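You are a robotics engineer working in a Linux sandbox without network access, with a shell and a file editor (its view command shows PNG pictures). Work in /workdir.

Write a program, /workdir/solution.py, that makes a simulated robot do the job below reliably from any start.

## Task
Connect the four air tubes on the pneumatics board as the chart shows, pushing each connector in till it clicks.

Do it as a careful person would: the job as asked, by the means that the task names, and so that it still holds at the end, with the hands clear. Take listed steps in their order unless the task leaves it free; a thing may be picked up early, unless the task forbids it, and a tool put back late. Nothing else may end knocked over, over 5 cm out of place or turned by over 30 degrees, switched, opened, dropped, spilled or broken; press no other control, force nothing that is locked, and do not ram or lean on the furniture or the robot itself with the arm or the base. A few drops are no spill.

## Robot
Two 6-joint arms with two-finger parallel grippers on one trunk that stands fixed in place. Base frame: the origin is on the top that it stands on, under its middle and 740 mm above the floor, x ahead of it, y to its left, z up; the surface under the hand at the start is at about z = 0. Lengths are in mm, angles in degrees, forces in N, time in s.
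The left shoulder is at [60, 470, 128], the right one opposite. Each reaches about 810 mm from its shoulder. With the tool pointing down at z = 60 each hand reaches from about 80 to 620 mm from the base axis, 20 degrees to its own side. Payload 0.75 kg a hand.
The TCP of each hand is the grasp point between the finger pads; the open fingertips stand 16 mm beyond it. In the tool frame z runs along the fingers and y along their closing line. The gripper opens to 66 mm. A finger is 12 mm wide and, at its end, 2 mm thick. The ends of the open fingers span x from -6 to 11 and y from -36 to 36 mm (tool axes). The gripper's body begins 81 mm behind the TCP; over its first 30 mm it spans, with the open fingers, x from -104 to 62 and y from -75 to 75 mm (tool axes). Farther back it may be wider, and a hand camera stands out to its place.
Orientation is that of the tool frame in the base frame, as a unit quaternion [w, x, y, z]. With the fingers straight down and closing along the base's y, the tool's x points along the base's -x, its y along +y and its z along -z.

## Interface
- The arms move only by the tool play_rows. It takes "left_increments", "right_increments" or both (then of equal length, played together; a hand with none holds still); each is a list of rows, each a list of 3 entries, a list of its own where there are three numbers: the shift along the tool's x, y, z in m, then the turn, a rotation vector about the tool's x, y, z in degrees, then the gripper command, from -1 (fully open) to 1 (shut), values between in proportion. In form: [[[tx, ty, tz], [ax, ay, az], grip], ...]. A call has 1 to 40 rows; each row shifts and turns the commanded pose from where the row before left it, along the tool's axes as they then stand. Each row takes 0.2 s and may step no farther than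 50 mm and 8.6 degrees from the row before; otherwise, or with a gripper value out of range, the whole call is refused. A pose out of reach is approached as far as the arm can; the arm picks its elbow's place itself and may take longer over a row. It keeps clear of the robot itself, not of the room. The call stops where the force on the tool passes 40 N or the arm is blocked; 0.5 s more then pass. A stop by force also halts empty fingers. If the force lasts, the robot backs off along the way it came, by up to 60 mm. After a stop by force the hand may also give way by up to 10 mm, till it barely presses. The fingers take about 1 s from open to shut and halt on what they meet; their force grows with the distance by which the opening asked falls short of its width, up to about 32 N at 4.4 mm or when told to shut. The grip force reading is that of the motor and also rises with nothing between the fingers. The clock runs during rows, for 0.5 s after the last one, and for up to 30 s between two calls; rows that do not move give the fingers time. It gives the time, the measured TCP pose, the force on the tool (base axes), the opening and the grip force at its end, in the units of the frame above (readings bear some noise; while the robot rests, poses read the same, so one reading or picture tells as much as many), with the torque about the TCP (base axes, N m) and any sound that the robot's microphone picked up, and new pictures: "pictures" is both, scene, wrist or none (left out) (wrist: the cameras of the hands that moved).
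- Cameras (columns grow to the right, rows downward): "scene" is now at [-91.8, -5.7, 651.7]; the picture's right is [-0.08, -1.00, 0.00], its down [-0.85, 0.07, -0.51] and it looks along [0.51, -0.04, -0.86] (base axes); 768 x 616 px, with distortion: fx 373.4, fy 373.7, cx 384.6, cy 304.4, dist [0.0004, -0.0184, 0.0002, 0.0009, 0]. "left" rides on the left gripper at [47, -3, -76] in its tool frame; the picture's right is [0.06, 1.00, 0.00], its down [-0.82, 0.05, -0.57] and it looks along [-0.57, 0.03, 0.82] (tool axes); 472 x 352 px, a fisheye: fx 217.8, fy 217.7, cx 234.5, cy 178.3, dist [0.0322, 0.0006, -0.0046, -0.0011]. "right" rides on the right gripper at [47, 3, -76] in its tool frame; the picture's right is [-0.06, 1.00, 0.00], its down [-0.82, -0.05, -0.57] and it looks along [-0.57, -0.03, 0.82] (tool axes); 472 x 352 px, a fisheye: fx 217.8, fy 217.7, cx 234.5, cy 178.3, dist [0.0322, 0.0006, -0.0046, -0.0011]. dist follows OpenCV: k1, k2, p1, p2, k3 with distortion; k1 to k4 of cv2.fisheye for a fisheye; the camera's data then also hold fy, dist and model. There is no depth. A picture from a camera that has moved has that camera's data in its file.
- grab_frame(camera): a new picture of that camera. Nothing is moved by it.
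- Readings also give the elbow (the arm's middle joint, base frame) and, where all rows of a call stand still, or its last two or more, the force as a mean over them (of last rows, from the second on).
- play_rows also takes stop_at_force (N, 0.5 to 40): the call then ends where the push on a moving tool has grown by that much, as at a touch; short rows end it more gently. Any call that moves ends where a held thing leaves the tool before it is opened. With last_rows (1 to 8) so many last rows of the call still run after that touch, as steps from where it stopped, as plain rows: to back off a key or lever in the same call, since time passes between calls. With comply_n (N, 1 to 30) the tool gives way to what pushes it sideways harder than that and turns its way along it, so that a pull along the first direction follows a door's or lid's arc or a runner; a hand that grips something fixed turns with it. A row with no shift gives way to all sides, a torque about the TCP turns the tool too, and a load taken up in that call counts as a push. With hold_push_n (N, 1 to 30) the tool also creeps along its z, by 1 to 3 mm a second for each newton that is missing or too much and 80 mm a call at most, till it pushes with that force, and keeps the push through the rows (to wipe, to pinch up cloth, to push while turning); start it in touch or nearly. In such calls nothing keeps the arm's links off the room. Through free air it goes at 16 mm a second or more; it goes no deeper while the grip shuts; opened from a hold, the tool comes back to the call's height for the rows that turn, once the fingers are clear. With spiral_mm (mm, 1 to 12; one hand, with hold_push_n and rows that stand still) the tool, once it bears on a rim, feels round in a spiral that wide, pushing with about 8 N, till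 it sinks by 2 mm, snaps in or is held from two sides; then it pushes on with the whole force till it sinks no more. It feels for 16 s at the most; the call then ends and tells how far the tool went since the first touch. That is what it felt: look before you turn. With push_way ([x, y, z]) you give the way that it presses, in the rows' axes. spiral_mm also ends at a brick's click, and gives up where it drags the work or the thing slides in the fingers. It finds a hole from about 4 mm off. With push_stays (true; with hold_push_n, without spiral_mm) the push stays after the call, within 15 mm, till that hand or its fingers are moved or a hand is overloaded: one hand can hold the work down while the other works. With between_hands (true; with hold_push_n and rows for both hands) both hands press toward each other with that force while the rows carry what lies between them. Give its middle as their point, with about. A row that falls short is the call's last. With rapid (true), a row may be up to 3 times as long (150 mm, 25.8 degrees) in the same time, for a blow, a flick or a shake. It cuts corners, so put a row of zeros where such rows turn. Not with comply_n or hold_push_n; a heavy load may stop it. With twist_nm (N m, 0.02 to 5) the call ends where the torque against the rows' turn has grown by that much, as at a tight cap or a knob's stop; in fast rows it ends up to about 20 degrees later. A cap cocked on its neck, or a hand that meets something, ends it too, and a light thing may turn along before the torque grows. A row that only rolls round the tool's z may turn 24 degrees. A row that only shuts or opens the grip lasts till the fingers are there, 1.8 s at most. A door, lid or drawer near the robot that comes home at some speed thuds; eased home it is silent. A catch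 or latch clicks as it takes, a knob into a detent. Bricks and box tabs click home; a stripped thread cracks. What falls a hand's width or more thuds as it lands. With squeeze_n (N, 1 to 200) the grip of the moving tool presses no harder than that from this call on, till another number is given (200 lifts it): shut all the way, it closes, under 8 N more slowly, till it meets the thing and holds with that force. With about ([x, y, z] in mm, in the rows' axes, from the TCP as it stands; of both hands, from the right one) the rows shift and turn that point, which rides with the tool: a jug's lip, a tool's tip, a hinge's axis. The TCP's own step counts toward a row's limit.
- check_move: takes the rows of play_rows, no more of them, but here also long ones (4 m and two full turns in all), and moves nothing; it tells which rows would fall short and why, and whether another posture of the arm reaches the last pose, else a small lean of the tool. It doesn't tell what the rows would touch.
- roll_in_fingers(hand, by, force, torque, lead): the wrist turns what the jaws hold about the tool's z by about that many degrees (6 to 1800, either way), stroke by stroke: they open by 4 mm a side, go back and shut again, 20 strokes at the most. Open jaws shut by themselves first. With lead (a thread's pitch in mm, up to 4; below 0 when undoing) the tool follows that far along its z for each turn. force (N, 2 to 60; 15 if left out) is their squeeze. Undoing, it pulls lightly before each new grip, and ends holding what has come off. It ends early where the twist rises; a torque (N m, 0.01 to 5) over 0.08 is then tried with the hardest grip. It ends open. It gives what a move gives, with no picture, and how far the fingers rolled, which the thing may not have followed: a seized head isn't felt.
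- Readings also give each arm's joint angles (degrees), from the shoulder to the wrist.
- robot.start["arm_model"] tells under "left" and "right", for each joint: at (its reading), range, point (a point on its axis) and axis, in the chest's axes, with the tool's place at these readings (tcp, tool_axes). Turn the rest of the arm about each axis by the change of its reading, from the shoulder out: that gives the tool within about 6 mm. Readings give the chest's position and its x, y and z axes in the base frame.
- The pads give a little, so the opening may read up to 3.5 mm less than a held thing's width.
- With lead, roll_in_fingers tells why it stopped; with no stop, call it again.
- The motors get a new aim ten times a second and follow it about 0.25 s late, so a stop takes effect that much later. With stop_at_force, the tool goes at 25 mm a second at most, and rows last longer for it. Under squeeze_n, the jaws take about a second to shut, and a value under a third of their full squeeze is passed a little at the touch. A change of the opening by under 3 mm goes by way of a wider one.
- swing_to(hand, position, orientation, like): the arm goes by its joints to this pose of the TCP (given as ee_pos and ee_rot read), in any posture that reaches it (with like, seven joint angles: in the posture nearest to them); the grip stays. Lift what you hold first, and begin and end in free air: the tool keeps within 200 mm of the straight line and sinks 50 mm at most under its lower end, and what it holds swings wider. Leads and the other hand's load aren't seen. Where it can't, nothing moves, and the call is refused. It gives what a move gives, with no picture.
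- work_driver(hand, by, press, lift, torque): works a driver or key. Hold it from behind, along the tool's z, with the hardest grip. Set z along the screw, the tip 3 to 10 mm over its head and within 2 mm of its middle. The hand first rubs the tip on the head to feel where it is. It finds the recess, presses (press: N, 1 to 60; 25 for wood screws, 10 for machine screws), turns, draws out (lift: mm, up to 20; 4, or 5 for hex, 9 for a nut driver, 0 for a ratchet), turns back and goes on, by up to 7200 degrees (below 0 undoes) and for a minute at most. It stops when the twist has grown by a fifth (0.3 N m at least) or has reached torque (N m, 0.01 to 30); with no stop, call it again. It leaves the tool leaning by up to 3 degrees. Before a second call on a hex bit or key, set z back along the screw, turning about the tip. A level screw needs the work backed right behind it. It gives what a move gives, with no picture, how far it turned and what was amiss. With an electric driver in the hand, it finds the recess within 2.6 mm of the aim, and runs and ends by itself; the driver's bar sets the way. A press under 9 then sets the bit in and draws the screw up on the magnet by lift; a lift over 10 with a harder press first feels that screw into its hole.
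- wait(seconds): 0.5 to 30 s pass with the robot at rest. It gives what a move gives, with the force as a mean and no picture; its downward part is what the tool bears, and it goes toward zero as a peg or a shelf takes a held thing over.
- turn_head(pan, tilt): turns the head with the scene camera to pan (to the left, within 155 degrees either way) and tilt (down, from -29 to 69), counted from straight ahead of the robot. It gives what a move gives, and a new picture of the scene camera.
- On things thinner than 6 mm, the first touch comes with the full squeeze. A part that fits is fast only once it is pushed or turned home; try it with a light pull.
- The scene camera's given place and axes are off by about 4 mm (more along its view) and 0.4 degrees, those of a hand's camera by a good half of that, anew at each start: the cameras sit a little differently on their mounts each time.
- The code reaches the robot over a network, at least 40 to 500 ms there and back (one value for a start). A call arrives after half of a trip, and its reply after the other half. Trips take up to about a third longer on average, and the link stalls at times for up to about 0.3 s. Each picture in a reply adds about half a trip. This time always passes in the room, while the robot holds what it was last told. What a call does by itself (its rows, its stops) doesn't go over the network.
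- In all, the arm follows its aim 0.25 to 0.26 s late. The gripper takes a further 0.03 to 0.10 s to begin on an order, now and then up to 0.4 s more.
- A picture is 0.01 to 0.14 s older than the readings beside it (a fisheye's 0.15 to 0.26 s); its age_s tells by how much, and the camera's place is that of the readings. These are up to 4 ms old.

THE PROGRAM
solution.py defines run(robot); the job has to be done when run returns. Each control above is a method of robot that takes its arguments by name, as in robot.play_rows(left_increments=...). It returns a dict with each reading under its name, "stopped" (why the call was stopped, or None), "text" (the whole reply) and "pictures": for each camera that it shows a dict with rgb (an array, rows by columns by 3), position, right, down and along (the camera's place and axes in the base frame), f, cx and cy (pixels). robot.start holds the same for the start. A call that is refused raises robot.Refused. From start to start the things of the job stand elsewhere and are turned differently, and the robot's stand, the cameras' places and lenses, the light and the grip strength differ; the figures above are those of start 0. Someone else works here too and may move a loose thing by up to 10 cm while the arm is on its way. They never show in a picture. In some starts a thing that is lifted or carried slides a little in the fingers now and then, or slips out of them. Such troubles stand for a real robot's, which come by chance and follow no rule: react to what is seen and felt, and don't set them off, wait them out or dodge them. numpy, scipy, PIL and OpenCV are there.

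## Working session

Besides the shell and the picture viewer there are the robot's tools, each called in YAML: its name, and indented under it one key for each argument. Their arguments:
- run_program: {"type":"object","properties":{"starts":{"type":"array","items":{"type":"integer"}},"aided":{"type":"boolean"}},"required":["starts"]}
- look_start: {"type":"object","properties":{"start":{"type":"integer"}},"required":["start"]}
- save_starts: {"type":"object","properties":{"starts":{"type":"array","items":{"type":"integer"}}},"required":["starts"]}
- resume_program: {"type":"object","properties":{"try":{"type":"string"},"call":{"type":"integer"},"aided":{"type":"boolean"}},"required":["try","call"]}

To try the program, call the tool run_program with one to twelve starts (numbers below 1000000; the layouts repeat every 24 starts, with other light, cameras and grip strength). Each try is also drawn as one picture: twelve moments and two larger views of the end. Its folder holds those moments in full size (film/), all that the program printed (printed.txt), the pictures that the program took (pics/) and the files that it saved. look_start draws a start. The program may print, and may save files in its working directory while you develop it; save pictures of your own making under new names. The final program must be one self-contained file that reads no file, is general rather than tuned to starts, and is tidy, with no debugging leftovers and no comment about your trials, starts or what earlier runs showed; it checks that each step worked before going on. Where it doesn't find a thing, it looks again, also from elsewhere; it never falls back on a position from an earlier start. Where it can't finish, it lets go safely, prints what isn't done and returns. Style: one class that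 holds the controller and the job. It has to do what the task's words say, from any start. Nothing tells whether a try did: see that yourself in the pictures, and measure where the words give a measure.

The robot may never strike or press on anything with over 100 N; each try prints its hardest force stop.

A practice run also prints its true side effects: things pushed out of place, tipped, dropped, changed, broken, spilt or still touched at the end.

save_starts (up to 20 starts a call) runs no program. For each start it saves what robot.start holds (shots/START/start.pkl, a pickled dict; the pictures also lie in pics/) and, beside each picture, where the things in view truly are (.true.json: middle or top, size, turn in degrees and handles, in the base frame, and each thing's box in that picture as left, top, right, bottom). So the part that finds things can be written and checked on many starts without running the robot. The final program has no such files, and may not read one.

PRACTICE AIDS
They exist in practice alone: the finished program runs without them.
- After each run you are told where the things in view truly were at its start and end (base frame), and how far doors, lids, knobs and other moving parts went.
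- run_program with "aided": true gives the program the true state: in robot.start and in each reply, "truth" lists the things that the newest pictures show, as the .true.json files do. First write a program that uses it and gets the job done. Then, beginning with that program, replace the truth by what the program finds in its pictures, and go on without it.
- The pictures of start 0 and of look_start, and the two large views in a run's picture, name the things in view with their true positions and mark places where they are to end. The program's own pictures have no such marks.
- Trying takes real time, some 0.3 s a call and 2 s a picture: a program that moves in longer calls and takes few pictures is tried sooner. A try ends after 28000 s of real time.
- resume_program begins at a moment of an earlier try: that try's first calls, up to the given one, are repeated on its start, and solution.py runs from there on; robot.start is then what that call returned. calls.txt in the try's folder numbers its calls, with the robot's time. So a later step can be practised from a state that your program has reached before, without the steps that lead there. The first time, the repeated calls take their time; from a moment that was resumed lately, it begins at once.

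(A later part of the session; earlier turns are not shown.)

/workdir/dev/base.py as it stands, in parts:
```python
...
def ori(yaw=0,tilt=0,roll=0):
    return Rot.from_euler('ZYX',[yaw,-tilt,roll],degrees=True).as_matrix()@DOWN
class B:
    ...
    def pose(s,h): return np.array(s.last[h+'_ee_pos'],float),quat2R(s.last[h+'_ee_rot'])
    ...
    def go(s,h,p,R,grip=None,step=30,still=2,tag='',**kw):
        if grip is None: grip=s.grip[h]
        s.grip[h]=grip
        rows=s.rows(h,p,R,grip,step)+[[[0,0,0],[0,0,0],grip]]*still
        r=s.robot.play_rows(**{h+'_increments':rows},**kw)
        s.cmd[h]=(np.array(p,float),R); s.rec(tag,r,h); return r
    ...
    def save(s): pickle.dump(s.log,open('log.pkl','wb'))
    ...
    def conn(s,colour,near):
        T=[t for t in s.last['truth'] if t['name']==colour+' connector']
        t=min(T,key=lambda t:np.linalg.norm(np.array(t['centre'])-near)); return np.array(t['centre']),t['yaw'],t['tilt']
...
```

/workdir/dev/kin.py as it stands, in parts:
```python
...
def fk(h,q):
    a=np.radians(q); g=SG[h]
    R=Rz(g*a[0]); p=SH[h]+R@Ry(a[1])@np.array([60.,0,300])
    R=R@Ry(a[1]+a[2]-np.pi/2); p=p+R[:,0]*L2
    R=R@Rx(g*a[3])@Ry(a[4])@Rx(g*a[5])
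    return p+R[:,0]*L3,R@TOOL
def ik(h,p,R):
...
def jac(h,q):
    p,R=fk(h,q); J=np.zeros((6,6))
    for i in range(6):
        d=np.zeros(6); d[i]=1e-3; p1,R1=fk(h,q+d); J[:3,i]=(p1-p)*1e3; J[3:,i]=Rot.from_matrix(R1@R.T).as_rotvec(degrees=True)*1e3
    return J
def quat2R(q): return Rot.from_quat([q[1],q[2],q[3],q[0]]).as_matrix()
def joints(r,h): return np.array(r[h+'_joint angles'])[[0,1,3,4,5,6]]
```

```bash
cd /workdir; cat > dev/jl.py <<'EOF'
import pickle,numpy as np,sys
sys.path.insert(0,'dev')
from kin import *
np.set_printoptions(precision=2,suppress=True,linewidth=200,floatmode='fixed',sign=' ')
L=pickle.load(open(sys.argv[1]+'/log.pkl','rb')); h=sys.argv[2] if len(sys.argv)>2 else 'right'
pq=None
for tag,c,r in L[1:]:
    qc=ik(h,*c[h]); qm=ik(h,np.array(r[h+'_ee_pos']),quat2R(r[h+'_ee_rot']))
    if pq is not None: print(tag[:6].ljust(6),'dc',qc-pq[0],'dm',qm-pq[1],'lag',qc-qm)
    pq=qc,qm
EOF
python3 dev/jl.py runs/009_start0 | head -12; python3 dev/jl.py runs/011_start0;  python3 dev/jl.py runs/005_start0 | head -70
```

```text
push(a dc [-0.16  0.11 -0.16  0.06 -0.05 -0.21] dm [-0.01  0.28 -0.41 -0.09  0.25  0.19] lag [-0.15  0.28 -0.58  0.36  0.17 -0.70]
push(a dc [-0.31 -0.00  0.00  0.20 -0.29 -0.57] dm [-0.14 -0.01  0.06  0.17 -0.24 -0.31] lag [-0.31  0.29 -0.65  0.39  0.13 -0.97]
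push(a dc [-0.22  0.02 -0.07  0.07 -0.10 -0.35] dm [-0.29  0.07 -0.13  0.09 -0.14 -0.45] lag [-0.24  0.24 -0.59  0.37  0.16 -0.87]
push(a dc [-0.17  0.09 -0.16  0.08 -0.04 -0.23] dm [-0.22 -0.03  0.02 -0.15 -0.09  0.04] lag [-0.19  0.36 -0.77  0.60  0.21 -1.14]
push(a dc [-0.13  0.21 -0.32  0.26 -0.01 -0.44] dm [-0.01  0.32 -0.35  0.03  0.02 -0.05] lag [-0.31  0.25 -0.73  0.83  0.19 -1.53]
push(a dc [-0.23  0.04 -0.16  0.28 -0.05 -0.56] dm [-0.49 -0.02 -0.09  0.80 -0.37 -1.50] lag [-0.05  0.31 -0.80  0.31  0.50 -0.59]
push(a dc [ 0.01  0.16 -0.24 -0.30  0.20  0.45] dm [-0.05  0.22 -0.26 -0.04  0.31  0.24] lag [ 0.01  0.24 -0.78  0.05  0.39 -0.38]
push(a dc [-0.05  0.05 -0.15 -0.22 -0.07  0.12] dm [-0.06  0.01 -0.12  0.27  0.09 -0.20] lag [ 0.01  0.28 -0.80 -0.45  0.22 -0.06]
push(a dc [-0.03  0.06 -0.07 -0.43 -0.16  0.25] dm [ 0.01  0.11 -0.04 -0.45  0.03  0.36] lag [-0.03  0.23 -0.84 -0.43  0.04 -0.18]
push(a dc [-0.12  0.03 -0.13 -0.04 -0.20 -0.15] dm [-0.05  0.04 -0.06  0.02 -0.01 -0.07] lag [-0.09  0.23 -0.92 -0.49 -0.15 -0.26]
push(a dc [-0.12  0.03 -0.13 -0.04 -0.20 -0.15] dm [-0.05  0.06 -0.09  0.03 -0.01 -0.08] lag [-0.16  0.20 -0.96 -0.56 -0.35 -0.33]
push(a dc [-0.13  0.02 -0.12 -0.04 -0.21 -0.16] dm [-0.29  0.06 -0.07 -0.12 -0.46  0.05] lag [ 0.00  0.16 -1.01 -0.48 -0.10 -0.53]
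ts[ 39 dc [-0.13  0.22 -0.08 -0.11 -0.17  0.03] dm [-0.02  0.44 -0.26 -0.36 -0.01  0.42] lag [-0.29  0.21 -0.46  0.34 -0.02 -0.65]
ts[ 39 dc [ 0.03 -0.21  0.32 -0.10 -0.06  0.15] dm [-0.04 -0.02  0.01 -0.14 -0.16 -0.01] lag [-0.22  0.01 -0.14  0.38  0.08 -0.49]
ts[ 39 dc [ 0.03 -0.21  0.32 -0.10 -0.06  0.15] dm [ 0.01  0.01 -0.02 -0.00  0.04  0.12] lag [-0.20 -0.21  0.19  0.29 -0.02 -0.46]
ts[ 39 dc [ 0.03 -0.21  0.32 -0.10 -0.06  0.15] dm [-0.05 -0.06  0.04  0.03 -0.09  0.07] lag [-0.12 -0.36  0.47  0.16  0.01 -0.38]
ts[ 39 dc [ 0.03 -0.21  0.32 -0.10 -0.06  0.15] dm [ 0.06  0.02  0.47 -0.48 -0.10  0.57] lag [-0.14 -0.59  0.31  0.54  0.05 -0.80]
spiral dc [ 0.00  0.00  0.00  0.00  0.00  0.00] dm [-2.27  0.29 -1.43  5.35 -0.53 -8.40] lag [ 2.12 -0.88  1.75 -4.82  0.58  7.59]
       dc [-13.94  -1.04  31.61 -26.42 -55.78   6.86] dm [-13.00  -0.99  31.69 -26.85 -55.88   7.67] lag [-0.59  0.26  0.43  0.60 -0.12 -0.37]
st     dc [ 0.25  0.25 -0.25  0.25  0.25  0.25] dm [ 0.00  0.23  0.05  0.64  0.01 -0.00] lag [-0.34  0.28  0.13  0.22  0.12 -0.12]
st     dc [ 0.25  0.25 -0.25  0.25  0.25  0.25] dm [ 0.04  0.09 -0.07 -0.00  0.19  0.48] lag [-0.12  0.44 -0.04  0.47  0.18 -0.35]
st     dc [ 0.25  0.25 -0.25  0.25  0.25  0.25] dm [ 0.01  0.34  0.06  0.29  0.33  0.47] lag [ 0.11  0.35 -0.35  0.42  0.10 -0.57]
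st     dc [ 0.25  0.25 -0.25  0.25  0.25  0.25] dm [-0.10  0.35 -0.10  0.55  0.29 -0.33] lag [ 0.47  0.25 -0.50  0.12  0.06  0.01]
st     dc [ 0.25  0.25 -0.25  0.25  0.25  0.25] dm [ 0.55  0.06 -0.08 -0.20  0.29  0.66] lag [ 0.17  0.44 -0.67  0.58  0.02 -0.40]
st     dc [ 0.25  0.25 -0.25  0.25  0.25  0.25] dm [-0.04  0.33 -0.36  1.19  0.12 -0.42] lag [ 0.46  0.37 -0.56 -0.36  0.15  0.27]
st     dc [-0.25 -0.25  0.25 -0.25 -0.25 -0.25] dm [ 0.12  0.00 -0.08 -1.27  0.21  0.83] lag [ 0.09  0.11 -0.23  0.66 -0.32 -0.81]
st     dc [-0.25 -0.25  0.25 -0.25 -0.25 -0.25] dm [ 0.03 -0.04  0.05 -0.32 -0.21  0.09] lag [-0.19 -0.10 -0.03  0.73 -0.36 -1.15]
st     dc [-0.25 -0.25  0.25 -0.25 -0.25 -0.25] dm [-0.08 -0.01 -0.01  0.19 -0.23 -1.02] lag [-0.36 -0.33  0.23  0.29 -0.38 -0.38]
st     dc [-0.25 -0.25  0.25 -0.25 -0.25 -0.25] dm [ 0.01  0.07 -0.07 -0.43 -0.31  0.06] lag [-0.62 -0.65  0.55  0.47 -0.32 -0.69]
st     dc [-0.25 -0.25  0.25 -0.25 -0.25 -0.25] dm [-0.42 -0.27  0.37 -0.24 -0.49 -0.25] lag [-0.45 -0.63  0.43  0.46 -0.08 -0.69]
st     dc [-0.25 -0.25  0.25 -0.25 -0.25 -0.25] dm [-0.50 -0.20  0.22  0.18 -0.31 -0.70] lag [-0.20 -0.68  0.46  0.02 -0.02 -0.24]
st     dc [-0.25 -0.25  0.25 -0.25 -0.25 -0.25] dm [-0.08 -0.28  0.36 -0.16 -0.18 -0.38] lag [-0.37 -0.65  0.36 -0.06 -0.09 -0.11]
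st     dc [-0.25 -0.25  0.25 -0.25 -0.25 -0.25] dm [-0.23 -0.33  0.18 -0.08 -0.12 -0.16] lag [-0.40 -0.57  0.43 -0.23 -0.22 -0.20]
st     dc [-0.25 -0.25  0.25 -0.25 -0.25 -0.25] dm [-0.20 -0.12  0.24 -0.96 -0.18  0.15] lag [-0.45 -0.70  0.44  0.48 -0.29 -0.60]
st     dc [-0.25 -0.25  0.25 -0.25 -0.25 -0.25] dm [-0.00 -0.52  0.34 -0.53 -0.19  0.32] lag [-0.69 -0.42  0.35  0.76 -0.35 -1.17]
st     dc [-0.25 -0.25  0.25 -0.25 -0.25 -0.25] dm [-0.47 -0.04  0.08  0.38 -0.43 -0.92] lag [-0.48 -0.63  0.52  0.13 -0.17 -0.50]
st     dc [-0.25 -0.25  0.25 -0.25 -0.25 -0.25] dm [-0.28 -0.39  0.44 -0.37 -0.37 -0.26] lag [-0.45 -0.49  0.33  0.26 -0.05 -0.50]
st     dc [ 0.25  0.25 -0.25  0.25  0.25  0.25] dm [-0.22 -0.08  0.03  0.39  0.05 -0.08] lag [ 0.03 -0.16  0.06  0.12  0.15 -0.17]
st     dc [ 0.25  0.25 -0.25  0.25  0.25  0.25] dm [-0.01  0.03  0.03  0.50  0.36 -0.01] lag [ 0.29  0.05 -0.22 -0.13  0.03  0.09]
st     dc [ 0.25  0.25 -0.25  0.25  0.25  0.25] dm [ 0.19  0.03 -0.05 -0.30  0.17  0.39] lag [ 0.35  0.28 -0.42  0.42  0.12 -0.05]
st     dc [ 0.25  0.25 -0.25  0.25  0.25  0.25] dm [ 0.05  0.02 -0.06  1.18  0.18 -0.34] lag [ 0.55  0.50 -0.61 -0.51  0.18  0.54]
st     dc [ 0.25  0.25 -0.25  0.25  0.25  0.25] dm [ 0.43  0.23 -0.13 -0.47  0.24  0.89] lag [ 0.37  0.52 -0.73  0.21  0.19 -0.10]
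st     dc [ 0.25  0.25 -0.25  0.25  0.25  0.25] dm [ 0.33  0.44 -0.49  0.09  0.70  0.35] lag [ 0.29  0.33 -0.49  0.36 -0.26 -0.21]
st     dc [ 0.25  0.25 -0.25  0.25  0.25  0.25] dm [ 0.20  0.37 -0.24  0.20  0.09  0.28] lag [ 0.34  0.21 -0.51  0.41 -0.10 -0.24]
st     dc [ 0.25  0.25 -0.25  0.25  0.25  0.25] dm [ 0.29  0.08 -0.09 -0.09  0.05  0.48] lag [ 0.29  0.38 -0.67  0.76  0.10 -0.46]
st     dc [ 0.25  0.25 -0.25  0.25  0.25  0.25] dm [ 0.05  0.38 -0.29  0.68  0.08  0.22] lag [ 0.49  0.25 -0.63  0.33  0.27 -0.43]
st     dc [ 0.00  0.00  0.00  0.00  0.00  0.00] dm [ 0.05  0.03 -0.15  0.11  0.10 -0.19] lag [ 0.44  0.22 -0.48  0.22  0.17 -0.24]
       dc [ 29.44  22.56 -28.55  -8.88  17.51  30.26] dm [ 29.49  22.86 -28.90  -8.72  18.17  29.81] lag [ 0.40 -0.07 -0.13  0.05 -0.50  0.21]
st     dc [ 0.25  0.25 -0.25  0.25  0.25  0.25] dm [ 0.34  0.11 -0.05 -0.07  0.09  0.26] lag [ 0.31  0.07 -0.33  0.37 -0.33  0.21]
st     dc [ 0.25  0.25 -0.25  0.25  0.25  0.25] dm [ 0.19  0.25 -0.18  0.23  0.23  0.12] lag [ 0.37  0.07 -0.40  0.40 -0.31  0.33]
st     dc [ 0.25  0.25 -0.25  0.25  0.25  0.25] dm [ 0.23  0.26 -0.17  0.05  0.11  0.42] lag [ 0.39  0.05 -0.48  0.60 -0.18  0.16]
st     dc [ 0.25  0.25 -0.25  0.25  0.25  0.25] dm [ 0.32  0.22 -0.35  0.31  0.49  0.20] lag [ 0.32  0.08 -0.38  0.54 -0.41  0.21]
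st     dc [ 0.25  0.25 -0.25  0.25  0.25  0.25] dm [ 0.07  0.01  0.07  0.16 -0.20  0.15] lag [ 0.51  0.32 -0.70  0.63  0.03  0.31]
st     dc [ 0.25  0.25 -0.25  0.25  0.25  0.25] dm [ 0.43  0.31 -0.32  0.16  0.54  0.42] lag [ 0.33  0.26 -0.63  0.72 -0.25  0.13]
st     dc [-0.25 -0.25  0.25 -0.25 -0.25 -0.25] dm [ 0.03  0.06 -0.12  0.07  0.07 -0.04] lag [ 0.05 -0.04 -0.26  0.40 -0.57 -0.07]
st     dc [-0.25 -0.25  0.25 -0.25 -0.25 -0.25] dm [ 0.02  0.01 -0.10 -0.10 -0.08 -0.03] lag [-0.22 -0.31  0.09  0.25 -0.74 -0.29]
st     dc [-0.25 -0.25  0.25 -0.25 -0.25 -0.25] dm [-0.09  0.02  0.04 -0.11 -0.30 -0.28] lag [-0.38 -0.57  0.30  0.11 -0.68 -0.25]
st     dc [-0.25 -0.25  0.25 -0.25 -0.25 -0.25] dm [-0.18 -0.09  0.20 -0.73 -0.59 -0.25] lag [-0.45 -0.74  0.36  0.59 -0.35 -0.25]
st     dc [-0.25 -0.25  0.25 -0.25 -0.25 -0.25] dm [-0.31 -0.01  0.19 -0.10 -0.16 -0.04] lag [-0.39 -0.98  0.42  0.44 -0.43 -0.46]
st     dc [-0.25 -0.25  0.25 -0.25 -0.25 -0.25] dm [-0.26 -0.01  0.01  0.01 -0.08 -0.48] lag [-0.39 -1.22  0.66  0.17 -0.60 -0.23]
st     dc [-0.25 -0.25  0.25 -0.25 -0.25 -0.25] dm [-0.23 -0.54  0.79 -0.65 -0.73  0.08] lag [-0.40 -0.94  0.12  0.57 -0.13 -0.56]
st     dc [-0.25 -0.25  0.25 -0.25 -0.25 -0.25] dm [-0.33 -0.06  0.06  0.04 -0.17 -0.31] lag [-0.33 -1.13  0.31  0.28 -0.21 -0.50]
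st     dc [-0.25 -0.25  0.25 -0.25 -0.25 -0.25] dm [-0.14 -0.34  0.32 -0.46 -0.14 -0.28] lag [-0.44 -1.03  0.24  0.48 -0.32 -0.47]
st     dc [-0.25 -0.25  0.25 -0.25 -0.25 -0.25] dm [-0.32 -0.01 -0.11  0.09  0.02 -0.54] lag [-0.37 -1.27  0.60  0.14 -0.59 -0.18]
st     dc [-0.25 -0.25  0.25 -0.25 -0.25 -0.25] dm [-0.25 -0.49  0.57 -0.51 -0.72 -0.06] lag [-0.37 -1.03  0.28  0.41 -0.12 -0.38]
st     dc [-0.25 -0.25  0.25 -0.25 -0.25 -0.25] dm [-0.33 -0.26  0.13 -0.05 -0.12 -0.41] lag [-0.29 -1.02  0.40  0.21 -0.25 -0.22]
st     dc [ 0.25  0.25 -0.25  0.25  0.25  0.25] dm [ 0.00 -0.01  0.04 -0.02 -0.02  0.03] lag [-0.04 -0.76  0.10  0.47  0.02  0.01]
st     dc [ 0.25  0.25 -0.25  0.25  0.25  0.25] dm [-0.03 -0.00 -0.04  0.47  0.72  0.05] lag [ 0.23 -0.50 -0.10  0.25 -0.45  0.21]
st     dc [ 0.25  0.25 -0.25  0.25  0.25  0.25] dm [ 0.21 -0.03  0.06 -0.30 -0.13  0.69] lag [ 0.27 -0.22 -0.41  0.80 -0.07 -0.23]
st     dc [ 0.25  0.25 -0.25  0.25  0.25  0.25] dm [ 0.17  0.08 -0.10  0.30  0.10  0.18] lag [ 0.35 -0.06 -0.56  0.74  0.08 -0.16]
st     dc [ 0.25  0.25 -0.25  0.25  0.25  0.25] dm [ 0.20 -0.01 -0.20  0.38  0.46 -0.10] lag [ 0.40  0.20 -0.61  0.61 -0.14  0.20]
st     dc [ 0.25  0.25 -0.25  0.25  0.25  0.25] dm [ 0.31  0.29 -0.27  0.19  0.35  0.33] lag [ 0.35  0.16 -0.59  0.67 -0.24  0.11]
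st     dc [ 0.25  0.25 -0.25  0.25  0.25  0.25] dm [ 0.19  0.09 -0.21  0.27  0.10  0.31] lag [ 0.41  0.32 -0.63  0.65 -0.09  0.05]
st     dc [ 0.25  0.25 -0.25  0.25  0.25  0.25] dm [ 0.30  0.28 -0.16  0.34  0.23  0.05] lag [ 0.36  0.29 -0.73  0.56 -0.07  0.25]
st     dc [ 0.25  0.25 -0.25  0.25  0.25  0.25] dm [ 0.36  0.50 -0.56  0.04  0.52  0.42] lag [ 0.25  0.04 -0.42  0.77 -0.34  0.09]
st     dc [ 0.00  0.00  0.00  0.00  0.00  0.00] dm [ 0.01  0.05 -0.08  0.04 -0.05  0.12] lag [ 0.24 -0.01 -0.34  0.73 -0.29 -0.03]
       dc [ 10.44  28.16 -47.64   4.33  21.26  -2.43] dm [ 10.37  28.42 -47.72   4.83  21.27  -2.52] lag [ 0.30 -0.27 -0.27  0.23 -0.30  0.06]
st     dc [ 0.25  0.25 -0.25  0.25  0.25  0.25] dm [ 0.13  0.28 -0.35 -0.03  0.23  0.06] lag [ 0.42 -0.29 -0.17  0.52 -0.28  0.25]
st     dc [ 0.25  0.25 -0.25  0.25  0.25  0.25] dm [ 0.36  0.20 -0.03  0.01  0.16  0.35] lag [ 0.32 -0.24 -0.38  0.76 -0.19  0.14]
st     dc [ 0.25  0.25 -0.25  0.25  0.25  0.25] dm [ 0.18  0.45 -0.70  0.67  0.44  0.15] lag [ 0.39 -0.44  0.07  0.34 -0.38  0.24]
st     dc [ 0.25  0.25 -0.25  0.25  0.25  0.25] dm [ 0.33  0.16 -0.14 -0.04  0.14  0.32] lag [ 0.31 -0.35 -0.05  0.63 -0.27  0.17]
st     dc [ 0.25  0.25 -0.25  0.25  0.25  0.25] dm [ 0.29  0.14 -0.03  0.11  0.34  0.32] lag [ 0.26 -0.24 -0.27  0.77 -0.37  0.11]
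st     dc [ 0.25  0.25 -0.25  0.25  0.25  0.25] dm [ 0.24  0.70 -1.07  0.56  0.91  0.23] lag [ 0.27 -0.69  0.55  0.46 -1.03  0.13]
st     dc [-0.25 -0.25  0.25 -0.25 -0.25 -0.25] dm [ 0.05 -0.10  0.23 -0.32 -0.79  0.13] lag [-0.02 -0.84  0.58  0.54 -0.49 -0.26]
st     dc [-0.25 -0.25  0.25 -0.25 -0.25 -0.25] dm [-0.01 -0.02  0.04 -0.16 -0.03 -0.30] lag [-0.26 -1.07  0.79  0.44 -0.70 -0.20]
st     dc [-0.25 -0.25  0.25 -0.25 -0.25 -0.25] dm [-0.09 -0.00 -0.02  0.01 -0.03 -0.56] lag [-0.42 -1.32  1.06  0.18 -0.92  0.11]
st     dc [-0.25 -0.25  0.25 -0.25 -0.25 -0.25] dm [-0.36 -0.06  0.52 -0.12 -0.74 -0.14] lag [-0.31 -1.51  0.78  0.06 -0.43  0.00]
st     dc [-0.25 -0.25  0.25 -0.25 -0.25 -0.25] dm [-0.02  0.01  0.20 -0.61 -0.02  0.11] lag [-0.55 -1.77  0.83  0.42 -0.67 -0.36]
```

```bash
cd /workdir; cat > dev/e9.py <<'EOF'
def run(robot):
    b=B(robot); h='right'
    try:
        R=ori(1,32); b.cmd[h]=(np.array([372,-195.3,54.7]),R); b.grip[h]=1
        off=np.array([24.3,-5.1,-11.3]); port=np.array([401,-200,42.])
        R0=b.pose(h)[1]
        for dy,dz in [(1.5,0),(-1.5,0),(0,1.5),(0,-1.5),(2.5,0),(-2.5,0),(0,2.5),(0,-2.5),(2,2),(-2,-2),(3.3,0),(0,3.3)]:
            g=port+[0,dy,dz]-off
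            b.go(h,g+[-16,0,0],R0,still=0,pictures='none',tag='back')
            b.go(h,g+[-6,0,0],R0,still=0,step=4,pictures='none',tag='fwd')
            qc=ik(h,*b.cmd[h]); tr=[]
            for k in range(12):
                pm,Rm=b.pose(h); qm=ik(h,pm,Rm)
                qt=ik(h,np.array([pm[0]+1.8,g[1],g[2]]),R0)
                qc=qc+(qt-qm)*0.8
                r=b.go(h,*fk(h,qc),still=0,pictures='none',tag='push')
                pm=b.pose(h)[0]; tr.append((pm+off-port).round(1).tolist()+[round(b.cmd[h][0][0]-pm[0],1)])
                if pm[0]-g[0]>3 or b.cmd[h][0][0]-pm[0]>9: break
            r=b.go(h,*fk(h,qc),still=0,pictures='wrist',tag='pic')
            print('TRIAL',dy,dz,tr,b.conn('red',port),file=b.out)
            b.go(h,b.pose(h)[0]+[-8,0,0],R0,still=0,pictures='none',tag='out')
    finally: b.save()
EOF
cat dev/kin.py dev/base.py dev/e9.py > solution.py
```

```text
(no output)
```

resume_program:
  try: "runs/007_start0"
  call: 105
  aided: true

```text
start 0: the program ran to its end; ended at 275 s after 181 calls; force stops 0; side effects: pn red tube b is still touched; picture: runs/012_start0/film.png
truly, at the start (base frame, mm): yellow air tube middle [196.0, -210.0, 3.0]; yellow connector middle [296.0, -172.0, 7.0], turned -84.0 degrees; yellow connector middle [302.0, -226.0, 7.0], turned -85.0 degrees; blue air tube middle [252.0, 51.0, 3.0]; blue connector middle [349.0, 95.0, 7.0], turned -80.0 degrees; blue connector middle [358.0, 42.0, 7.0], turned -80.0 degrees; black air tube middle [294.0, -242.0, 3.0]; black connector middle [371.0, -168.0, 7.0], turned -61.0 degrees; black connector middle [397.0, -216.0, 7.0], turned -61.0 degrees; red air tube middle [242.0, -85.0, 3.0]; red connector middle [327.0, -21.0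, 7.0], turned -68.0 degrees; red connector middle [348.0, -71.0, 7.0], turned -68.0 degrees; exhaust silencer middle [420.0, 334.0, 32.0], turned -90.0 degrees; valve terminal leaflet middle [587.0, 570.0, 133.0], turned -90.0 degrees; solenoid coil middle [341.0, 352.0, 14.0], turned -90.0 degrees; exhaust silencer middle [420.0, 282.0, 32.0], turned -90.0 degrees
truly, at the end (base frame, mm): yellow air tube middle [196.0, -210.0, 3.0]; yellow connector middle [296.0, -172.0, 7.0], turned -84.0 degrees; yellow connector middle [302.0, -226.0, 7.0], turned -85.0 degrees; blue air tube middle [252.0, 51.0, 3.0]; blue connector middle [349.0, 95.0, 7.0], turned -80.0 degrees; blue connector middle [358.0, 42.0, 7.0], turned -80.0 degrees; black air tube middle [294.0, -242.0, 3.0]; black connector middle [371.0, -168.0, 7.0], turned -61.0 degrees; black connector middle [397.0, -216.0, 7.0], turned -61.0 degrees; red air tube middle [279.0, -150.0, 13.0]; red connector middle [326.0, -21.0, 6.0], turned -35.0 degrees; red connector middle [398.0, -201.0, 40.0], turned -91.0 degrees; circuit chart middle [599.0, -130.0, 133.0], turned -90.0 degrees; exhaust silencer middle [420.0, 334.0, 32.0], turned -90.0 degrees; valve terminal leaflet middle [587.0, 570.0, 133.0], turned -90.0 degrees; solenoid coil middle [341.0, 352.0, 14.0], turned -90.0 degrees
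```

```bash
cd /workdir; ls runs; grep TRIAL runs/012_start0/out.txt | cut -c1-500
```

```text
003_start1
004_start0
005_start0
006_start0
006_start1
006_start10
007_start0
008_start0
009_start0
010_start0
011_start0
012_start0
TRIAL 1.5 0 [[-7.1, 1.6, -0.2, np.float64(2.5)], [-6.0, 2.3, 0.1, np.float64(2.9)], [-4.3, 1.3, -0.4, np.float64(2.6)], [-2.6, 0.9, 0.2, np.float64(2.3)], [-1.4, 1.1, -0.3, np.float64(2.6)], [0.6, 2.1, 0.3, np.float64(2.0)], [0.6, 2.1, 0.2, np.float64(3.5)], [2.1, 0.5, -0.4, np.float64(3.4)], [3.5, 0.4, -0.9, np.float64(3.5)]] (array([ 404., -200.,   41.]), -91.0, 92)
TRIAL -1.5 0 [[-7.5, -1.4, 0.1, np.float64(2.9)], [-5.9, -0.5, 1.8, np.float64(2.7)], [-3.6, -2.4, 0.5, np.float64(1.9)], [-2.9, -1.6, -1.1, np.float64(2.6)], [-1.8, -1.5, -0.8, np.float64(3.0)], [0.2, -2.2, 0.3, np.float64(2.4)], [1.2, -0.5, 0.4, np.float64(2.9)], [2.1, -0.1, -0.1, np.float64(3.4)], [2.3, -0.2, -0.2, np.float64(4.7)], [2.8, -0.3, -0.2, np.float64(5.6)], [4.1, -0.3, -0.5, np.float64(5.7)]] (array([ 405., -200.,   42.]), -90.0, 91)
TRIAL 0 1.5 [[-7.4, -0.8, -0.1, np.float64(2.8)], [-6.1, 0.3, 2.0, np.float64(3.0)], [-3.7, 0.3, 3.5, np.float64(2.0)], [-2.4, 0.1, 2.2, np.float64(2.2)], [-1.2, 0.3, 1.3, np.float64(2.4)], [-0.3, -0.4, 1.4, np.float64(2.9)], [0.7, 0.3, 1.6, np.float64(3.4)], [1.2, 0.3, 1.2, np.float64(4.4)], [2.3, 0.1, 0.3, np.float64(4.7)], [2.8, 0.0, 0.1, np.float64(5.6)], [2.8, 0.0, 0.2, np.float64(7.1)], [4.3, 0.1, 0.8, np.float64(7.0)]] (array([ 405., -200.,   42.]), -90.0, 90)
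TRIAL 0 -1.5 [[-6.9, 0.1, -1.0, np.float64(2.3)], [-6.0, 0.7, -1.4, np.float64(2.9)], [-4.5, -0.7, -1.4, np.float64(2.8)], [-3.4, -0.2, -0.8, np.float64(3.1)], [-1.5, 0.0, -1.6, np.float64(2.7)], [0.3, 0.6, -1.0, np.float64(2.3)], [0.8, 0.9, -0.9, np.float64(3.3)], [1.2, 0.5, -1.2, np.float64(4.3)], [1.8, 0.5, -1.3, np.float64(5.2)], [2.3, 0.7, -1.6, np.float64(6.1)], [4.9, 0.3, -1.3, np.float64(5.0)]] (array([ 405., -200.,   41.]), -91.0, 93)
TRIAL 2.5 0 [[-6.9, 2.6, 0.2, np.float64(2.3)], [-5.6, 3.0, 1.7, np.float64(2.4)], [-4.8, 2.4, 0.2, np.float64(3.1)], [-2.9, 2.9, -0.2, np.float64(2.7)], [-1.9, 2.7, -0.1, np.float64(3.1)], [-0.3, 1.9, -0.2, np.float64(2.9)], [0.5, 2.6, -0.1, np.float64(3.6)], [0.5, 3.7, -0.4, np.float64(5.0)], [0.7, 4.1, -0.4, np.float64(6.3)], [0.5, 3.8, -0.7, np.float64(7.9)], [0.6, 3.6, -0.9, np.float64(9.2)]] (array([ 401., -196.,   41.]), -90.0, 93)
TRIAL -2.5 0 [[-6.6, -1.9, 1.5, np.float64(2.0)], [-5.2, -2.5, 0.2, np.float64(2.0)], [-3.8, -2.7, 0.8, np.float64(2.1)], [-2.9, -1.9, -0.8, np.float64(2.6)], [-1.5, -2.8, -0.8, np.float64(2.7)], [0.1, -2.7, 0.3, np.float64(2.5)], [0.7, -2.2, 0.3, np.float64(3.4)], [0.9, -1.1, -0.1, np.float64(4.6)], [1.8, -0.5, -0.6, np.float64(5.2)], [2.3, -0.3, -0.7, np.float64(6.1)], [2.9, -0.7, -0.7, np.float64(6.9)], [2.9, -0.8, -0.4, np.float64(8.3)]] (array([ 403., -200.,   42.]), -89.0, 92)
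TRIAL 0 2.5 [[-7.0, -0.3, 1.9, np.float64(2.4)], [-5.7, 0.9, 3.4, np.float64(2.5)], [-4.1, 0.2, 4.2, np.float64(2.4)], [-3.1, 0.1, 2.3, np.float64(2.9)], [-0.7, -0.5, 2.8, np.float64(1.9)], [-0.4, 0.2, 3.1, np.float64(3.0)], [0.8, 1.1, 1.7, np.float64(3.3)], [0.8, 1.6, 1.1, np.float64(4.7)], [0.9, 1.4, 1.2, np.float64(6.1)], [0.8, 1.7, 1.4, np.float64(7.6)], [0.8, 1.7, 1.4, np.float64(9.0)]] (array([ 401., -198.,   43.]), -90.0, 91)
TRIAL 0 -2.5 [[-6.6, 0.0, -2.5, np.float64(2.0)], [-5.8, 0.3, -1.7, np.float64(2.6)], [-3.6, -0.5, -2.3, np.float64(1.9)], [-2.6, -0.2, -1.9, np.float64(2.3)], [-1.3, -0.1, -2.3, np.float64(2.5)], [0.3, 0.4, -2.9, np.float64(2.3)], [0.8, 0.7, -2.6, np.float64(3.3)], [0.9, 0.7, -2.6, np.float64(4.6)], [0.8, 0.9, -2.9, np.float64(6.2)], [0.9, 1.0, -3.1, np.float64(7.5)], [1.0, 1.0, -3.3, np.float64(8.8)], [1.1, 0.9, -3.3, np.float64(10.2)]] (array([ 401., -199.,   38.]), -90.0, 91)
TRIAL 2 2 [[-7.0, 1.1, 1.7, np.float64(2.4)], [-5.4, 2.1, 2.9, np.float64(2.2)], [-3.7, 2.1, 2.2, np.float64(2.0)], [-2.5, 1.9, 1.7, np.float64(2.2)], [-0.3, 3.4, 2.3, np.float64(1.5)], [0.6, 3.0, 2.6, np.float64(2.0)], [0.8, 2.3, 2.1, np.float64(3.3)], [2.6, 0.8, 0.3, np.float64(2.9)], [3.2, 0.9, 0.4, np.float64(3.7)]] (array([ 404., -200.,   42.]), -91.0, 91)
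TRIAL -2 -2 [[-6.4, -3.3, -2.1, np.float64(1.8)], [-3.8, -2.1, -1.5, np.float64(0.6)], [-3.6, -1.7, -2.6, np.float64(1.8)], [-2.2, -1.4, -1.6, np.float64(1.9)], [-0.7, -1.5, -1.4, np.float64(1.8)], [0.1, -1.4, -2.2, np.float64(2.5)], [0.7, -1.0, -1.9, np.float64(3.4)], [0.8, -0.8, -2.0, np.float64(4.7)], [0.8, -0.7, -2.1, np.float64(6.2)], [0.9, -0.5, -2.2, np.float64(7.5)], [1.0, -0.5, -2.6, np.float64(8.8)], [1.0, -0.5, -2.7, np.float64(10.2)]] (array([ 401., -200.,   39.]), -90.0, 91)
TRIAL 3.3 0 [[-6.2, 2.4, 0.1, np.float64(1.6)], [-5.2, 3.5, 0.8, np.float64(2.0)], [-3.7, 3.7, 0.3, np.float64(2.0)], [-2.6, 4.0, -0.1, np.float64(2.3)], [-1.1, 2.4, -0.4, np.float64(2.3)], [0.3, 4.3, 1.3, np.float64(2.3)], [0.9, 3.6, -0.3, np.float64(3.2)], [0.8, 3.9, -0.7, np.float64(4.7)], [0.6, 4.6, -0.7, np.float64(6.4)], [0.6, 4.8, -0.8, np.float64(7.8)], [0.6, 4.8, -0.9, np.float64(9.2)]] (array([ 401., -195.,   41.]), -90.0, 91)
TRIAL 0 3.3 [[-6.8, -0.7, 2.6, np.float64(2.2)], [-5.4, -0.8, 3.9, np.float64(2.2)], [-4.1, 0.8, 3.0, np.float64(2.4)], [-2.3, 0.3, 3.4, np.float64(2.0)], [-0.9, -0.4, 3.8, np.float64(2.1)], [0.1, -0.1, 2.7, np.float64(2.5)], [0.9, 0.7, 3.0, np.float64(3.2)], [0.9, 0.9, 3.0, np.float64(4.6)], [1.1, 1.1, 3.1, np.float64(5.9)], [1.1, 1.1, 3.0, np.float64(7.3)], [1.1, 1.3, 2.8, np.float64(8.7)], [1.1, 1.6, 2.7, np.float64(10.2)]] (array([ 401., -198.,   44.]), -90.0, 91)
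```

```bash
cd /workdir; cat dev/ba1.py dev/ba4.py; cat dev/e3.py; cat dev/mont.py; cat start0/pics/000_right.json
```

```text
import sys; sys.path.insert(0,"dev")
from geo import *
from kin import *
from mont import mont
import pickle
from scipy.optimize import least_squares
from scipy import ndimage as ndi
np.set_printoptions(suppress=True,linewidth=200,precision=2)
PY=-np.array([0,80,125,215,260,305,385,485.])
G0={0:(427,107),1:(428,98),10:(432,47)}
def balance(p):
    im=p['rgb'].astype(np.float32); h,w=im.shape[:2]
    uv=np.mgrid[4:w:8,4:h:8].reshape(2,-1).T; d=rays(p,uv); X=onz(p,uv,0)
    ok=(d[:,2]<-0.1)&(X[:,0]<400)&(X[:,0]>100)&(X[:,1]<200)&(X[:,1]>-560)
    c=im[uv[ok,1],uv[ok,0]]; c=c[c.sum(1)>150]; 
    return im*(np.array([100,125,115.])/np.median(c,0)).astype(np.float32)
def scores(im):
    R,G,B=im[...,0],im[...,1],im[...,2]; s=R+G+B+60
    return {'blue':(2*B-R-G)/s,'red':(2*R-G-B)/s,'yellow':(R+G-2*B)/s}
if __name__=='__main__':
  data=[]
  for s in (0,1,10):
    L=pickle.load(open(f'runs/006_start{s}/log.pkl','rb'))
    conn=[(t['name'].split()[0],np.array(t['centre'])*[1,1,0]+[0,0,6.5],np.array([np.cos(np.radians(t['yaw']+90)),np.sin(np.radians(t['yaw']+90)),0])) for t in L[0][2]['truth'] if 'connector' in t['name'] and 'black' not in t['name']]
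    P=[('blue',np.array([G0[s][0],G0[s][1]+y,36.])) for y in PY]+[(c,x-4*a) for c,x,a in conn]
    for tag,cmd,r in L:
        if tag not in('left','right'): continue
        p=r['pictures'][tag]; im=balance(p); sc=scores(im); R0=orth(axes(p))
        X=np.array([x for c,x in P]); D=np.linalg.norm(X-p['position'],axis=1)
        # blob maps at the expected size
        blobs={}
        for c in sc:
            m=(sc[c]>(0.42 if c!='yellow' else 0.35)); m=ndi.binary_fill_holes(m) if c!='blue' else m
            if c=='blue':
                lab,n=ndi.label(~m); sz=np.bincount(lab.ravel()); m=m|(sz[lab]<250)
            dt=ndi.distance_transform_edt(m); mx=(dt==ndi.maximum_filter(dt,9))&(dt>2.5)
            out=[]
            for v,u in zip(*np.nonzero(mx)):
                rr=dt[v,u]; k=max(1,int(rr*0.6))
                o=cv2.morphologyEx(m.astype(np.uint8),cv2.MORPH_OPEN,cv2.getStructuringElement(cv2.MORPH_ELLIPSE,(2*k+1,2*k+1)))
                lab,n=ndi.label(o)
                if lab[v,u]==0: continue
                vv,uu=np.nonzero(lab==lab[v,u])
                if vv.min()<2 or uu.min()<2 or vv.max()>349: continue
                if all(np.hypot(uu.mean()-b[0],vv.mean()-b[1])>3 for b in out): out.append((uu.mean(),vv.mean(),len(uu),rr))
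            blobs[c]=np.array(out).reshape(-1,4)
        tcp=np.array(r[tag+'_ee_pos'])
        def pr(x):
            Dm=Rot.from_rotvec(x[3:],degrees=True).as_matrix()
            return proj_cam(p,(X-(tcp+Dm@(p['position']-tcp)+x[:3]))@(Dm@R0))
        def match(uv,tol):
            out=[]
            for i,(c,_) in enumerate(P):
                b=blobs[c]
                if len(b)==0: continue
                d=np.linalg.norm(b[:,:2]-uv[i],axis=1)+100*((b[:,3]<0.45*6.5*p['f']/D[i])|(b[:,3]>1.5*7*p['f']/D[i])); j=d.argmin()
                if d[j]<tol: out.append((i,j,d[j]))
            return out
        rng=np.random.default_rng(0); best=None
        for k in range(60):
            x=np.r_[rng.normal(0,4,3),rng.normal(0,2.5,3)]*(k>0)
            for tol in (14,8,4):
                M=match(pr(x),tol)
                if len(M)<3: break
                I=[m[0] for m in M]; O=np.array([blobs[P[i][0]][j,:2] for i,j,_ in M])
                x=least_squares(lambda x:np.r_[(pr(x)[I]-O).ravel(),x[:3]/8,x[3:]/4],x,loss='soft_l1',max_nfev=6).x
            M=match(pr(x),3); scv=sum(1-(m[2]/3)**2 for m in M)-0.1*((x[:3]/8)**2).sum()-0.1*((x[3:]/4)**2).sum()
            if best is None or scv>best[0]: best=(scv,x,M)
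            if k>8 and len(best[2])>=6: break
        _,x,M=best
        data.append(dict(s=s,h=tag,p=p,r={k:v for k,v in r.items() if k not in('pictures','truth')},x=x,conn=conn,obs=[(i,blobs[P[i][0]][j,:2]) for i,j,_ in M]))
        print(s,tag,len(M),x,joints(r,tag))
  pickle.dump(data,open('dev/ba1.pkl','wb'))
from ba3 import *
def fit(sig,show=True):
  K={}
  for k in keys:
    D=[d for d in data if (d['s'],d['h'])==k and len(d['obs'])>=4]
    def res(z):
        out=[]
        for d in D:
            o,R=cam(d,z); o1,R1=ba2.cam(d,d['x']); 
            t=d['Rc'].T@(-d['o'])*1.6
            out.append(np.r_[(o+R@t-o1-R1@t)/1.0,Rot.from_matrix(R@R1.T).as_rotvec(degrees=True)/0.3])
        return np.r_[np.ravel(out),z/sig]
    r=least_squares(res,np.zeros(NK)); z=r.x; e=r.fun[:-NK].reshape(-1,6)*[1,1,1,.3,.3,.3]; K[k]=z
    if show: print(k,len(D),'res',np.sqrt((e**2).mean(0)),'off',z[:6].round(1),'cam',z[6:12].round(1),'sag',z[12:17].round(1),'base',z[17:].round(1))
  return K
if __name__=='__main__':
  fit(np.r_[[3]*6,[2]*3,[.3]*3,[1e-3]*5,[1e-2]*6]); print()
  fit(np.r_[[3]*6,[2]*3,[.3]*3,[2]*5,[1e-2]*6]); print()
  fit(np.r_[[3]*6,[10]*3,[3]*3,[2]*5,[1e-2]*6]); print()
def reach(h,p,R):
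    q=ik(h,p,R)
    return q is not None and q[1]<62 and q[2]>15 and q[4]>15 and abs(q[5])<165 and q[2]<160
def run(robot):
    b=B(robot); rng=np.random.default_rng(1)
    try:
        for h,ys in (('right',np.linspace(-400,60,26)),('left',np.linspace(180,-20,10))):
            home=b.cmd[h]
            b.go(h,[300,ys[0],200],ori(0,10),pictures='none')
            for y in ys:
                while True:
                    p=np.array([rng.uniform(250,365),y,rng.uniform(55,170)])
                    aim=np.degrees(np.arctan2(-130-y,600))
                    R=ori(aim+rng.uniform(-25,25),rng.uniform(10,42),rng.uniform(-20,20))
                    if reach(h,p,R) and reach(h,(p+b.cmd[h][0])/2,R): break
                b.go(h,p,R,pictures='wrist',tag=h)
            b.go(h,b.cmd[h][0]+[0,0,60]+[0,40 if h=='left' else -60,0],b.cmd[h][1],pictures='none')
            b.go(h,*home,pictures='none')
    finally: b.save()
import sys, cv2, numpy as np
def mont(files,out,cols=3,scale=1.0,crop=None,labels=None):
    ims=[]
    for i,f in enumerate(files):
        im=cv2.imread(f) if isinstance(f,str) else np.ascontiguousarray(f[...,::-1])
        if crop: im=im[crop[1]:crop[3],crop[0]:crop[2]]
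        im=cv2.resize(im,None,fx=scale,fy=scale,interpolation=cv2.INTER_CUBIC if scale>=1 else cv2.INTER_AREA)
        lab=labels[i] if labels else (f.split('/')[-1][:-4] if isinstance(f,str) else str(i))
        cv2.putText(im,lab,(3,14),0,0.5,(0,255,255),1); ims.append(im)
    h=max(i.shape[0] for i in ims); w=max(i.shape[1] for i in ims); rows=-(-len(ims)//cols)
    W=np.zeros((rows*h,cols*w,3),np.uint8)
    for k,im in enumerate(ims): W[k//cols*h:k//cols*h+im.shape[0],k%cols*w:k%cols*w+im.shape[1]]=im
    cv2.imwrite(out,W)
if __name__=='__main__':
    run=sys.argv[1]; cols=int(sys.argv[2]); sc=float(sys.argv[3])
    import glob
    fs=[]
    for a in sys.argv[4:]:
        n,c=a.split(':') if ':' in a else (a,'[lr]')
        fs+=sorted(glob.glob(f'runs/{run}*/pics/{int(n):03d}_{c}*.png'))
    mont(fs,'v/m.png',cols,sc)
{"position": [289.3, -356.7, 344.5], "right": [0.0591, 0.9982, -0.0094], "down": [0.828, -0.0437, 0.5591], "along": [0.5577, -0.0408, -0.829], "f": 217.8, "cx": 234.5, "cy": 178.3, "fy": 217.7, "dist": [0.0322, 0.0006, -0.0046, -0.0011], "model": "fisheye", "age_s": 0.23}
```

```bash
cd /workdir; cat > dev/stiff.py <<'EOF'
import pickle,numpy as np,sys,glob
sys.path.insert(0,'dev')
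from kin import *
np.set_printoptions(precision=2,suppress=True,linewidth=200,floatmode='fixed',sign=' ')
T=[];D=[];Q=[]
for run in ['008_start0','009_start0','010_start0','012_start0']:
    L=pickle.load(open('runs/'+run+'/log.pkl','rb')); h='right'
    for tag,c,r in L[1:]:
        qc=ik(h,*c[h]); qm=joints(r,h)
        J=jac(h,qm); tau=J[:3].T@np.array(r[h+'_wrist_force'])*np.degrees(1)/1000+J[3:].T@np.array(r[h+'_wrist_torque'])
        T.append(tau); D.append(qc-ik(h,np.array(r[h+'_ee_pos']),quat2R(r[h+'_ee_rot'])))
T=np.array(T);D=np.array(D)
for i in range(6):
    A=np.c_[-T[:,i],np.ones(len(T))]; w=np.linalg.lstsq(A,D[:,i],rcond=None)[0]
    print(i,w,'res',np.std(A@w-D[:,i]).round(2),'sd',D[:,i].std().round(2),'range tau',T[:,i].min().round(2),T[:,i].max().round(2))
s=pickle.load(open('shots/0/start.pkl','rb')); print(s['arm_model']['right'])
EOF
python3 dev/stiff.py
```

```text
0 [ 0.50 -0.13] res 0.43 sd 0.58 range tau -0.87 2.9
1 [ 0.02  0.17] res 0.35 sd 0.35 range tau -2.46 2.51
2 [ 0.19 -0.31] res 0.2 sd 0.5 range tau -7.62 10.73
3 [ 0.65  0.55] res 0.42 sd 0.55 range tau -1.53 2.32
4 [ 0.19  0.43] res 0.33 sd 0.39 range tau -3.13 4.61
5 [ 2.02 -0.61] res 0.38 sd 0.41 range tau -0.2 0.38
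{'at': [21.79, -10.8, 0.0, 94.43, 0.01, 97.51, 21.72], 'range': [[-175.0, 175.0], [-104.0, 70.0], [0.0, 0.0], [2.0, 178.0], [-175.0, 175.0], [-105.0, 126.0], [-175.0, 175.0]], 'point': [[60.0, -470.0, -48.0], [60.0, -470.0, 0.0], [60.0, -470.0, 0.0], [62.1, -469.2, 305.9], [246.7, -395.4, 328.1], [338.9, -358.5, 339.2], [337.0, -359.2, 234.4]], 'axis': [[0.0, 0.0, 1.0], [-0.3712, 0.9285, 0.0], [0.0, 0.0, 0.0], [-0.3712, 0.9285, 0.0], [0.9228, 0.3689, 0.111], [-0.3713, 0.9285, 0.0002], [-0.0185, -0.0072, -0.9998]], 'slides': [False, False, False, False, False, False, False], 'tcp': [335.3, -359.9, 139.5], 'tool_axes': [[-0.9998, -0.0004, 0.0177], [-0.0005, 1.0, -0.0072], [-0.0177, -0.0072, -0.9998]]}
```

```bash
cd /workdir; cat dev/ba3.py | head -40; cd dev; sed -i "s#'dev/#'/workdir/dev/#g" ba2.py ba3.py; cd ..; time PYTHONPATH=dev python3 dev/ba4.py
```

```text
from ba1 import *
import ba2
from ba2 import chart,FU,F
data,g=pickle.load(open('dev/ba2.pkl','rb'))
data=[d for d in data if d['rms']<0.35 and len(d['co'])>=4]
keys=sorted({(d['s'],d['h']) for d in data}); S=[0,1,10]
def grav(h,q):
    a=np.radians(q); r1=L1*np.sin(a[1]+A1); r2=L2*np.sin(a[1]+a[2]); p,R=fk(h,q)
    ex=np.array([np.cos(SG[h]*a[0]),np.sin(SG[h]*a[0]),0]); r3=R[:,2]@ex*100
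    J=jac(h,q); 
    return np.array([(2.0*r1+1.1*r2+0.8*r3)/800,(1.1*r2+0.8*r3)/400,-np.cross(J[3:,3],R[:,2])[2],-np.cross(J[3:,4],R[:,2])[2],-np.cross(J[3:,5],R[:,0])[2]])
for d in data:
    r=d['r'];h=d['h']; p=np.array(r[h+'_ee_pos']); R=quat2R(r[h+'_ee_rot']); d['q']=joints(r,h)
    d['g']=grav(h,d['q']); d['o']=R.T@(d['p']['position']-p); d['Rc']=R.T@orth(axes(d['p'])); d['P0']=fk(h,d['q']); d['Pr']=(p,R)
NK=6+6+5+6
def cam(d,k):
    q=d['q']+k[:6]; q[1:]+=k[12:17]*d['g']; p,R=fk(d['h'],q)
    p=p+d['Pr'][0]-d['P0'][0]; R=R@d['P0'][1].T@d['Pr'][1]
    B=Rot.from_rotvec(k[20:23],degrees=True).as_matrix(); p=SH[d['h']]+B@(p-SH[d['h']])+k[17:20]; R=B@R
    return p+R@(d['o']+k[6:9]),R@Rot.from_rotvec(k[9:12],degrees=True).as_matrix()@d['Rc']
def unpack(z):
    n=37+2*len(F)
    g={'G':dict(zip(S,z[:9].reshape(3,3))),'C':dict(zip(S,z[9:21].reshape(3,4))),'py':np.r_[0,z[21:28]],'px':np.r_[0,z[28:35]],'pz':z[35],'off':z[36],'F':z[37:n].reshape(-1,2)}
    return g,dict(zip(keys,z[n:].reshape(-1,NK)))
def run(sig):
  def res(z,per=False):
    g,K=unpack(z); out=[]
    for d in data:
        P,Q=ba2.model(g,d); X=np.array([P[i] for i,_ in d['obs']]+[Q[k] for k,_ in d['co']]); O=np.array([o for _,o in d['obs']]+[o for _,o in d['co']])
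        w=np.r_[[1.0 if i<8 else 0.6 for i,_ in d['obs']],np.full(len(d['co']),1.0)]
        o,R=cam(d,K[d['s'],d['h']])
        out.append(((proj_cam(d['p'],(X-o)@R)-O)*w[:,None]).ravel())
    if per: return out
    out.append(((g['F']-FU)/2.0).ravel()); out+=[k/sig*0.5 for k in K.values()]
    return np.concatenate(out)
  z=np.r_[np.array([g['G'][s] for s in S]).ravel(),np.array([g['C'][s] for s in S]).ravel(),g['py'][1:],g['px'][1:],g['pz'],g['off'],g['F'].ravel(),np.zeros(NK*len(keys))]
  r=least_squares(res,z,loss='soft_l1',f_scale=0.7,x_scale='jac',max_nfev=14); g1,K=unpack(r.x)
  print('rms',np.median([x.std() for x in res(r.x,True)]),{k:v for k,v in g1.items() if k!='F'})
  for k in keys: print(k,'off',K[k][:6],'cam',K[k][6:12],'sag',K[k][12:17],'base',K[k][17:])
  return g1,K,res(r.x,True)Traceback (most recent call last):
  File "/workdir/dev/ba4.py", line 1, in <module>
    from ba3 import *
  File "/workdir/dev/ba3.py", line 1, in <module>
    from ba1 import *
  File "/workdir/dev/ba1.py", line 2, in <module>
    from geo import *
  File "/workdir/dev/geo.py", line 1, in <module>
    import numpy as np, cv2
ModuleNotFoundError: No module named 'cv2'

real	0m0.120s
user	0m0.188s
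sys	0m0.012s
```

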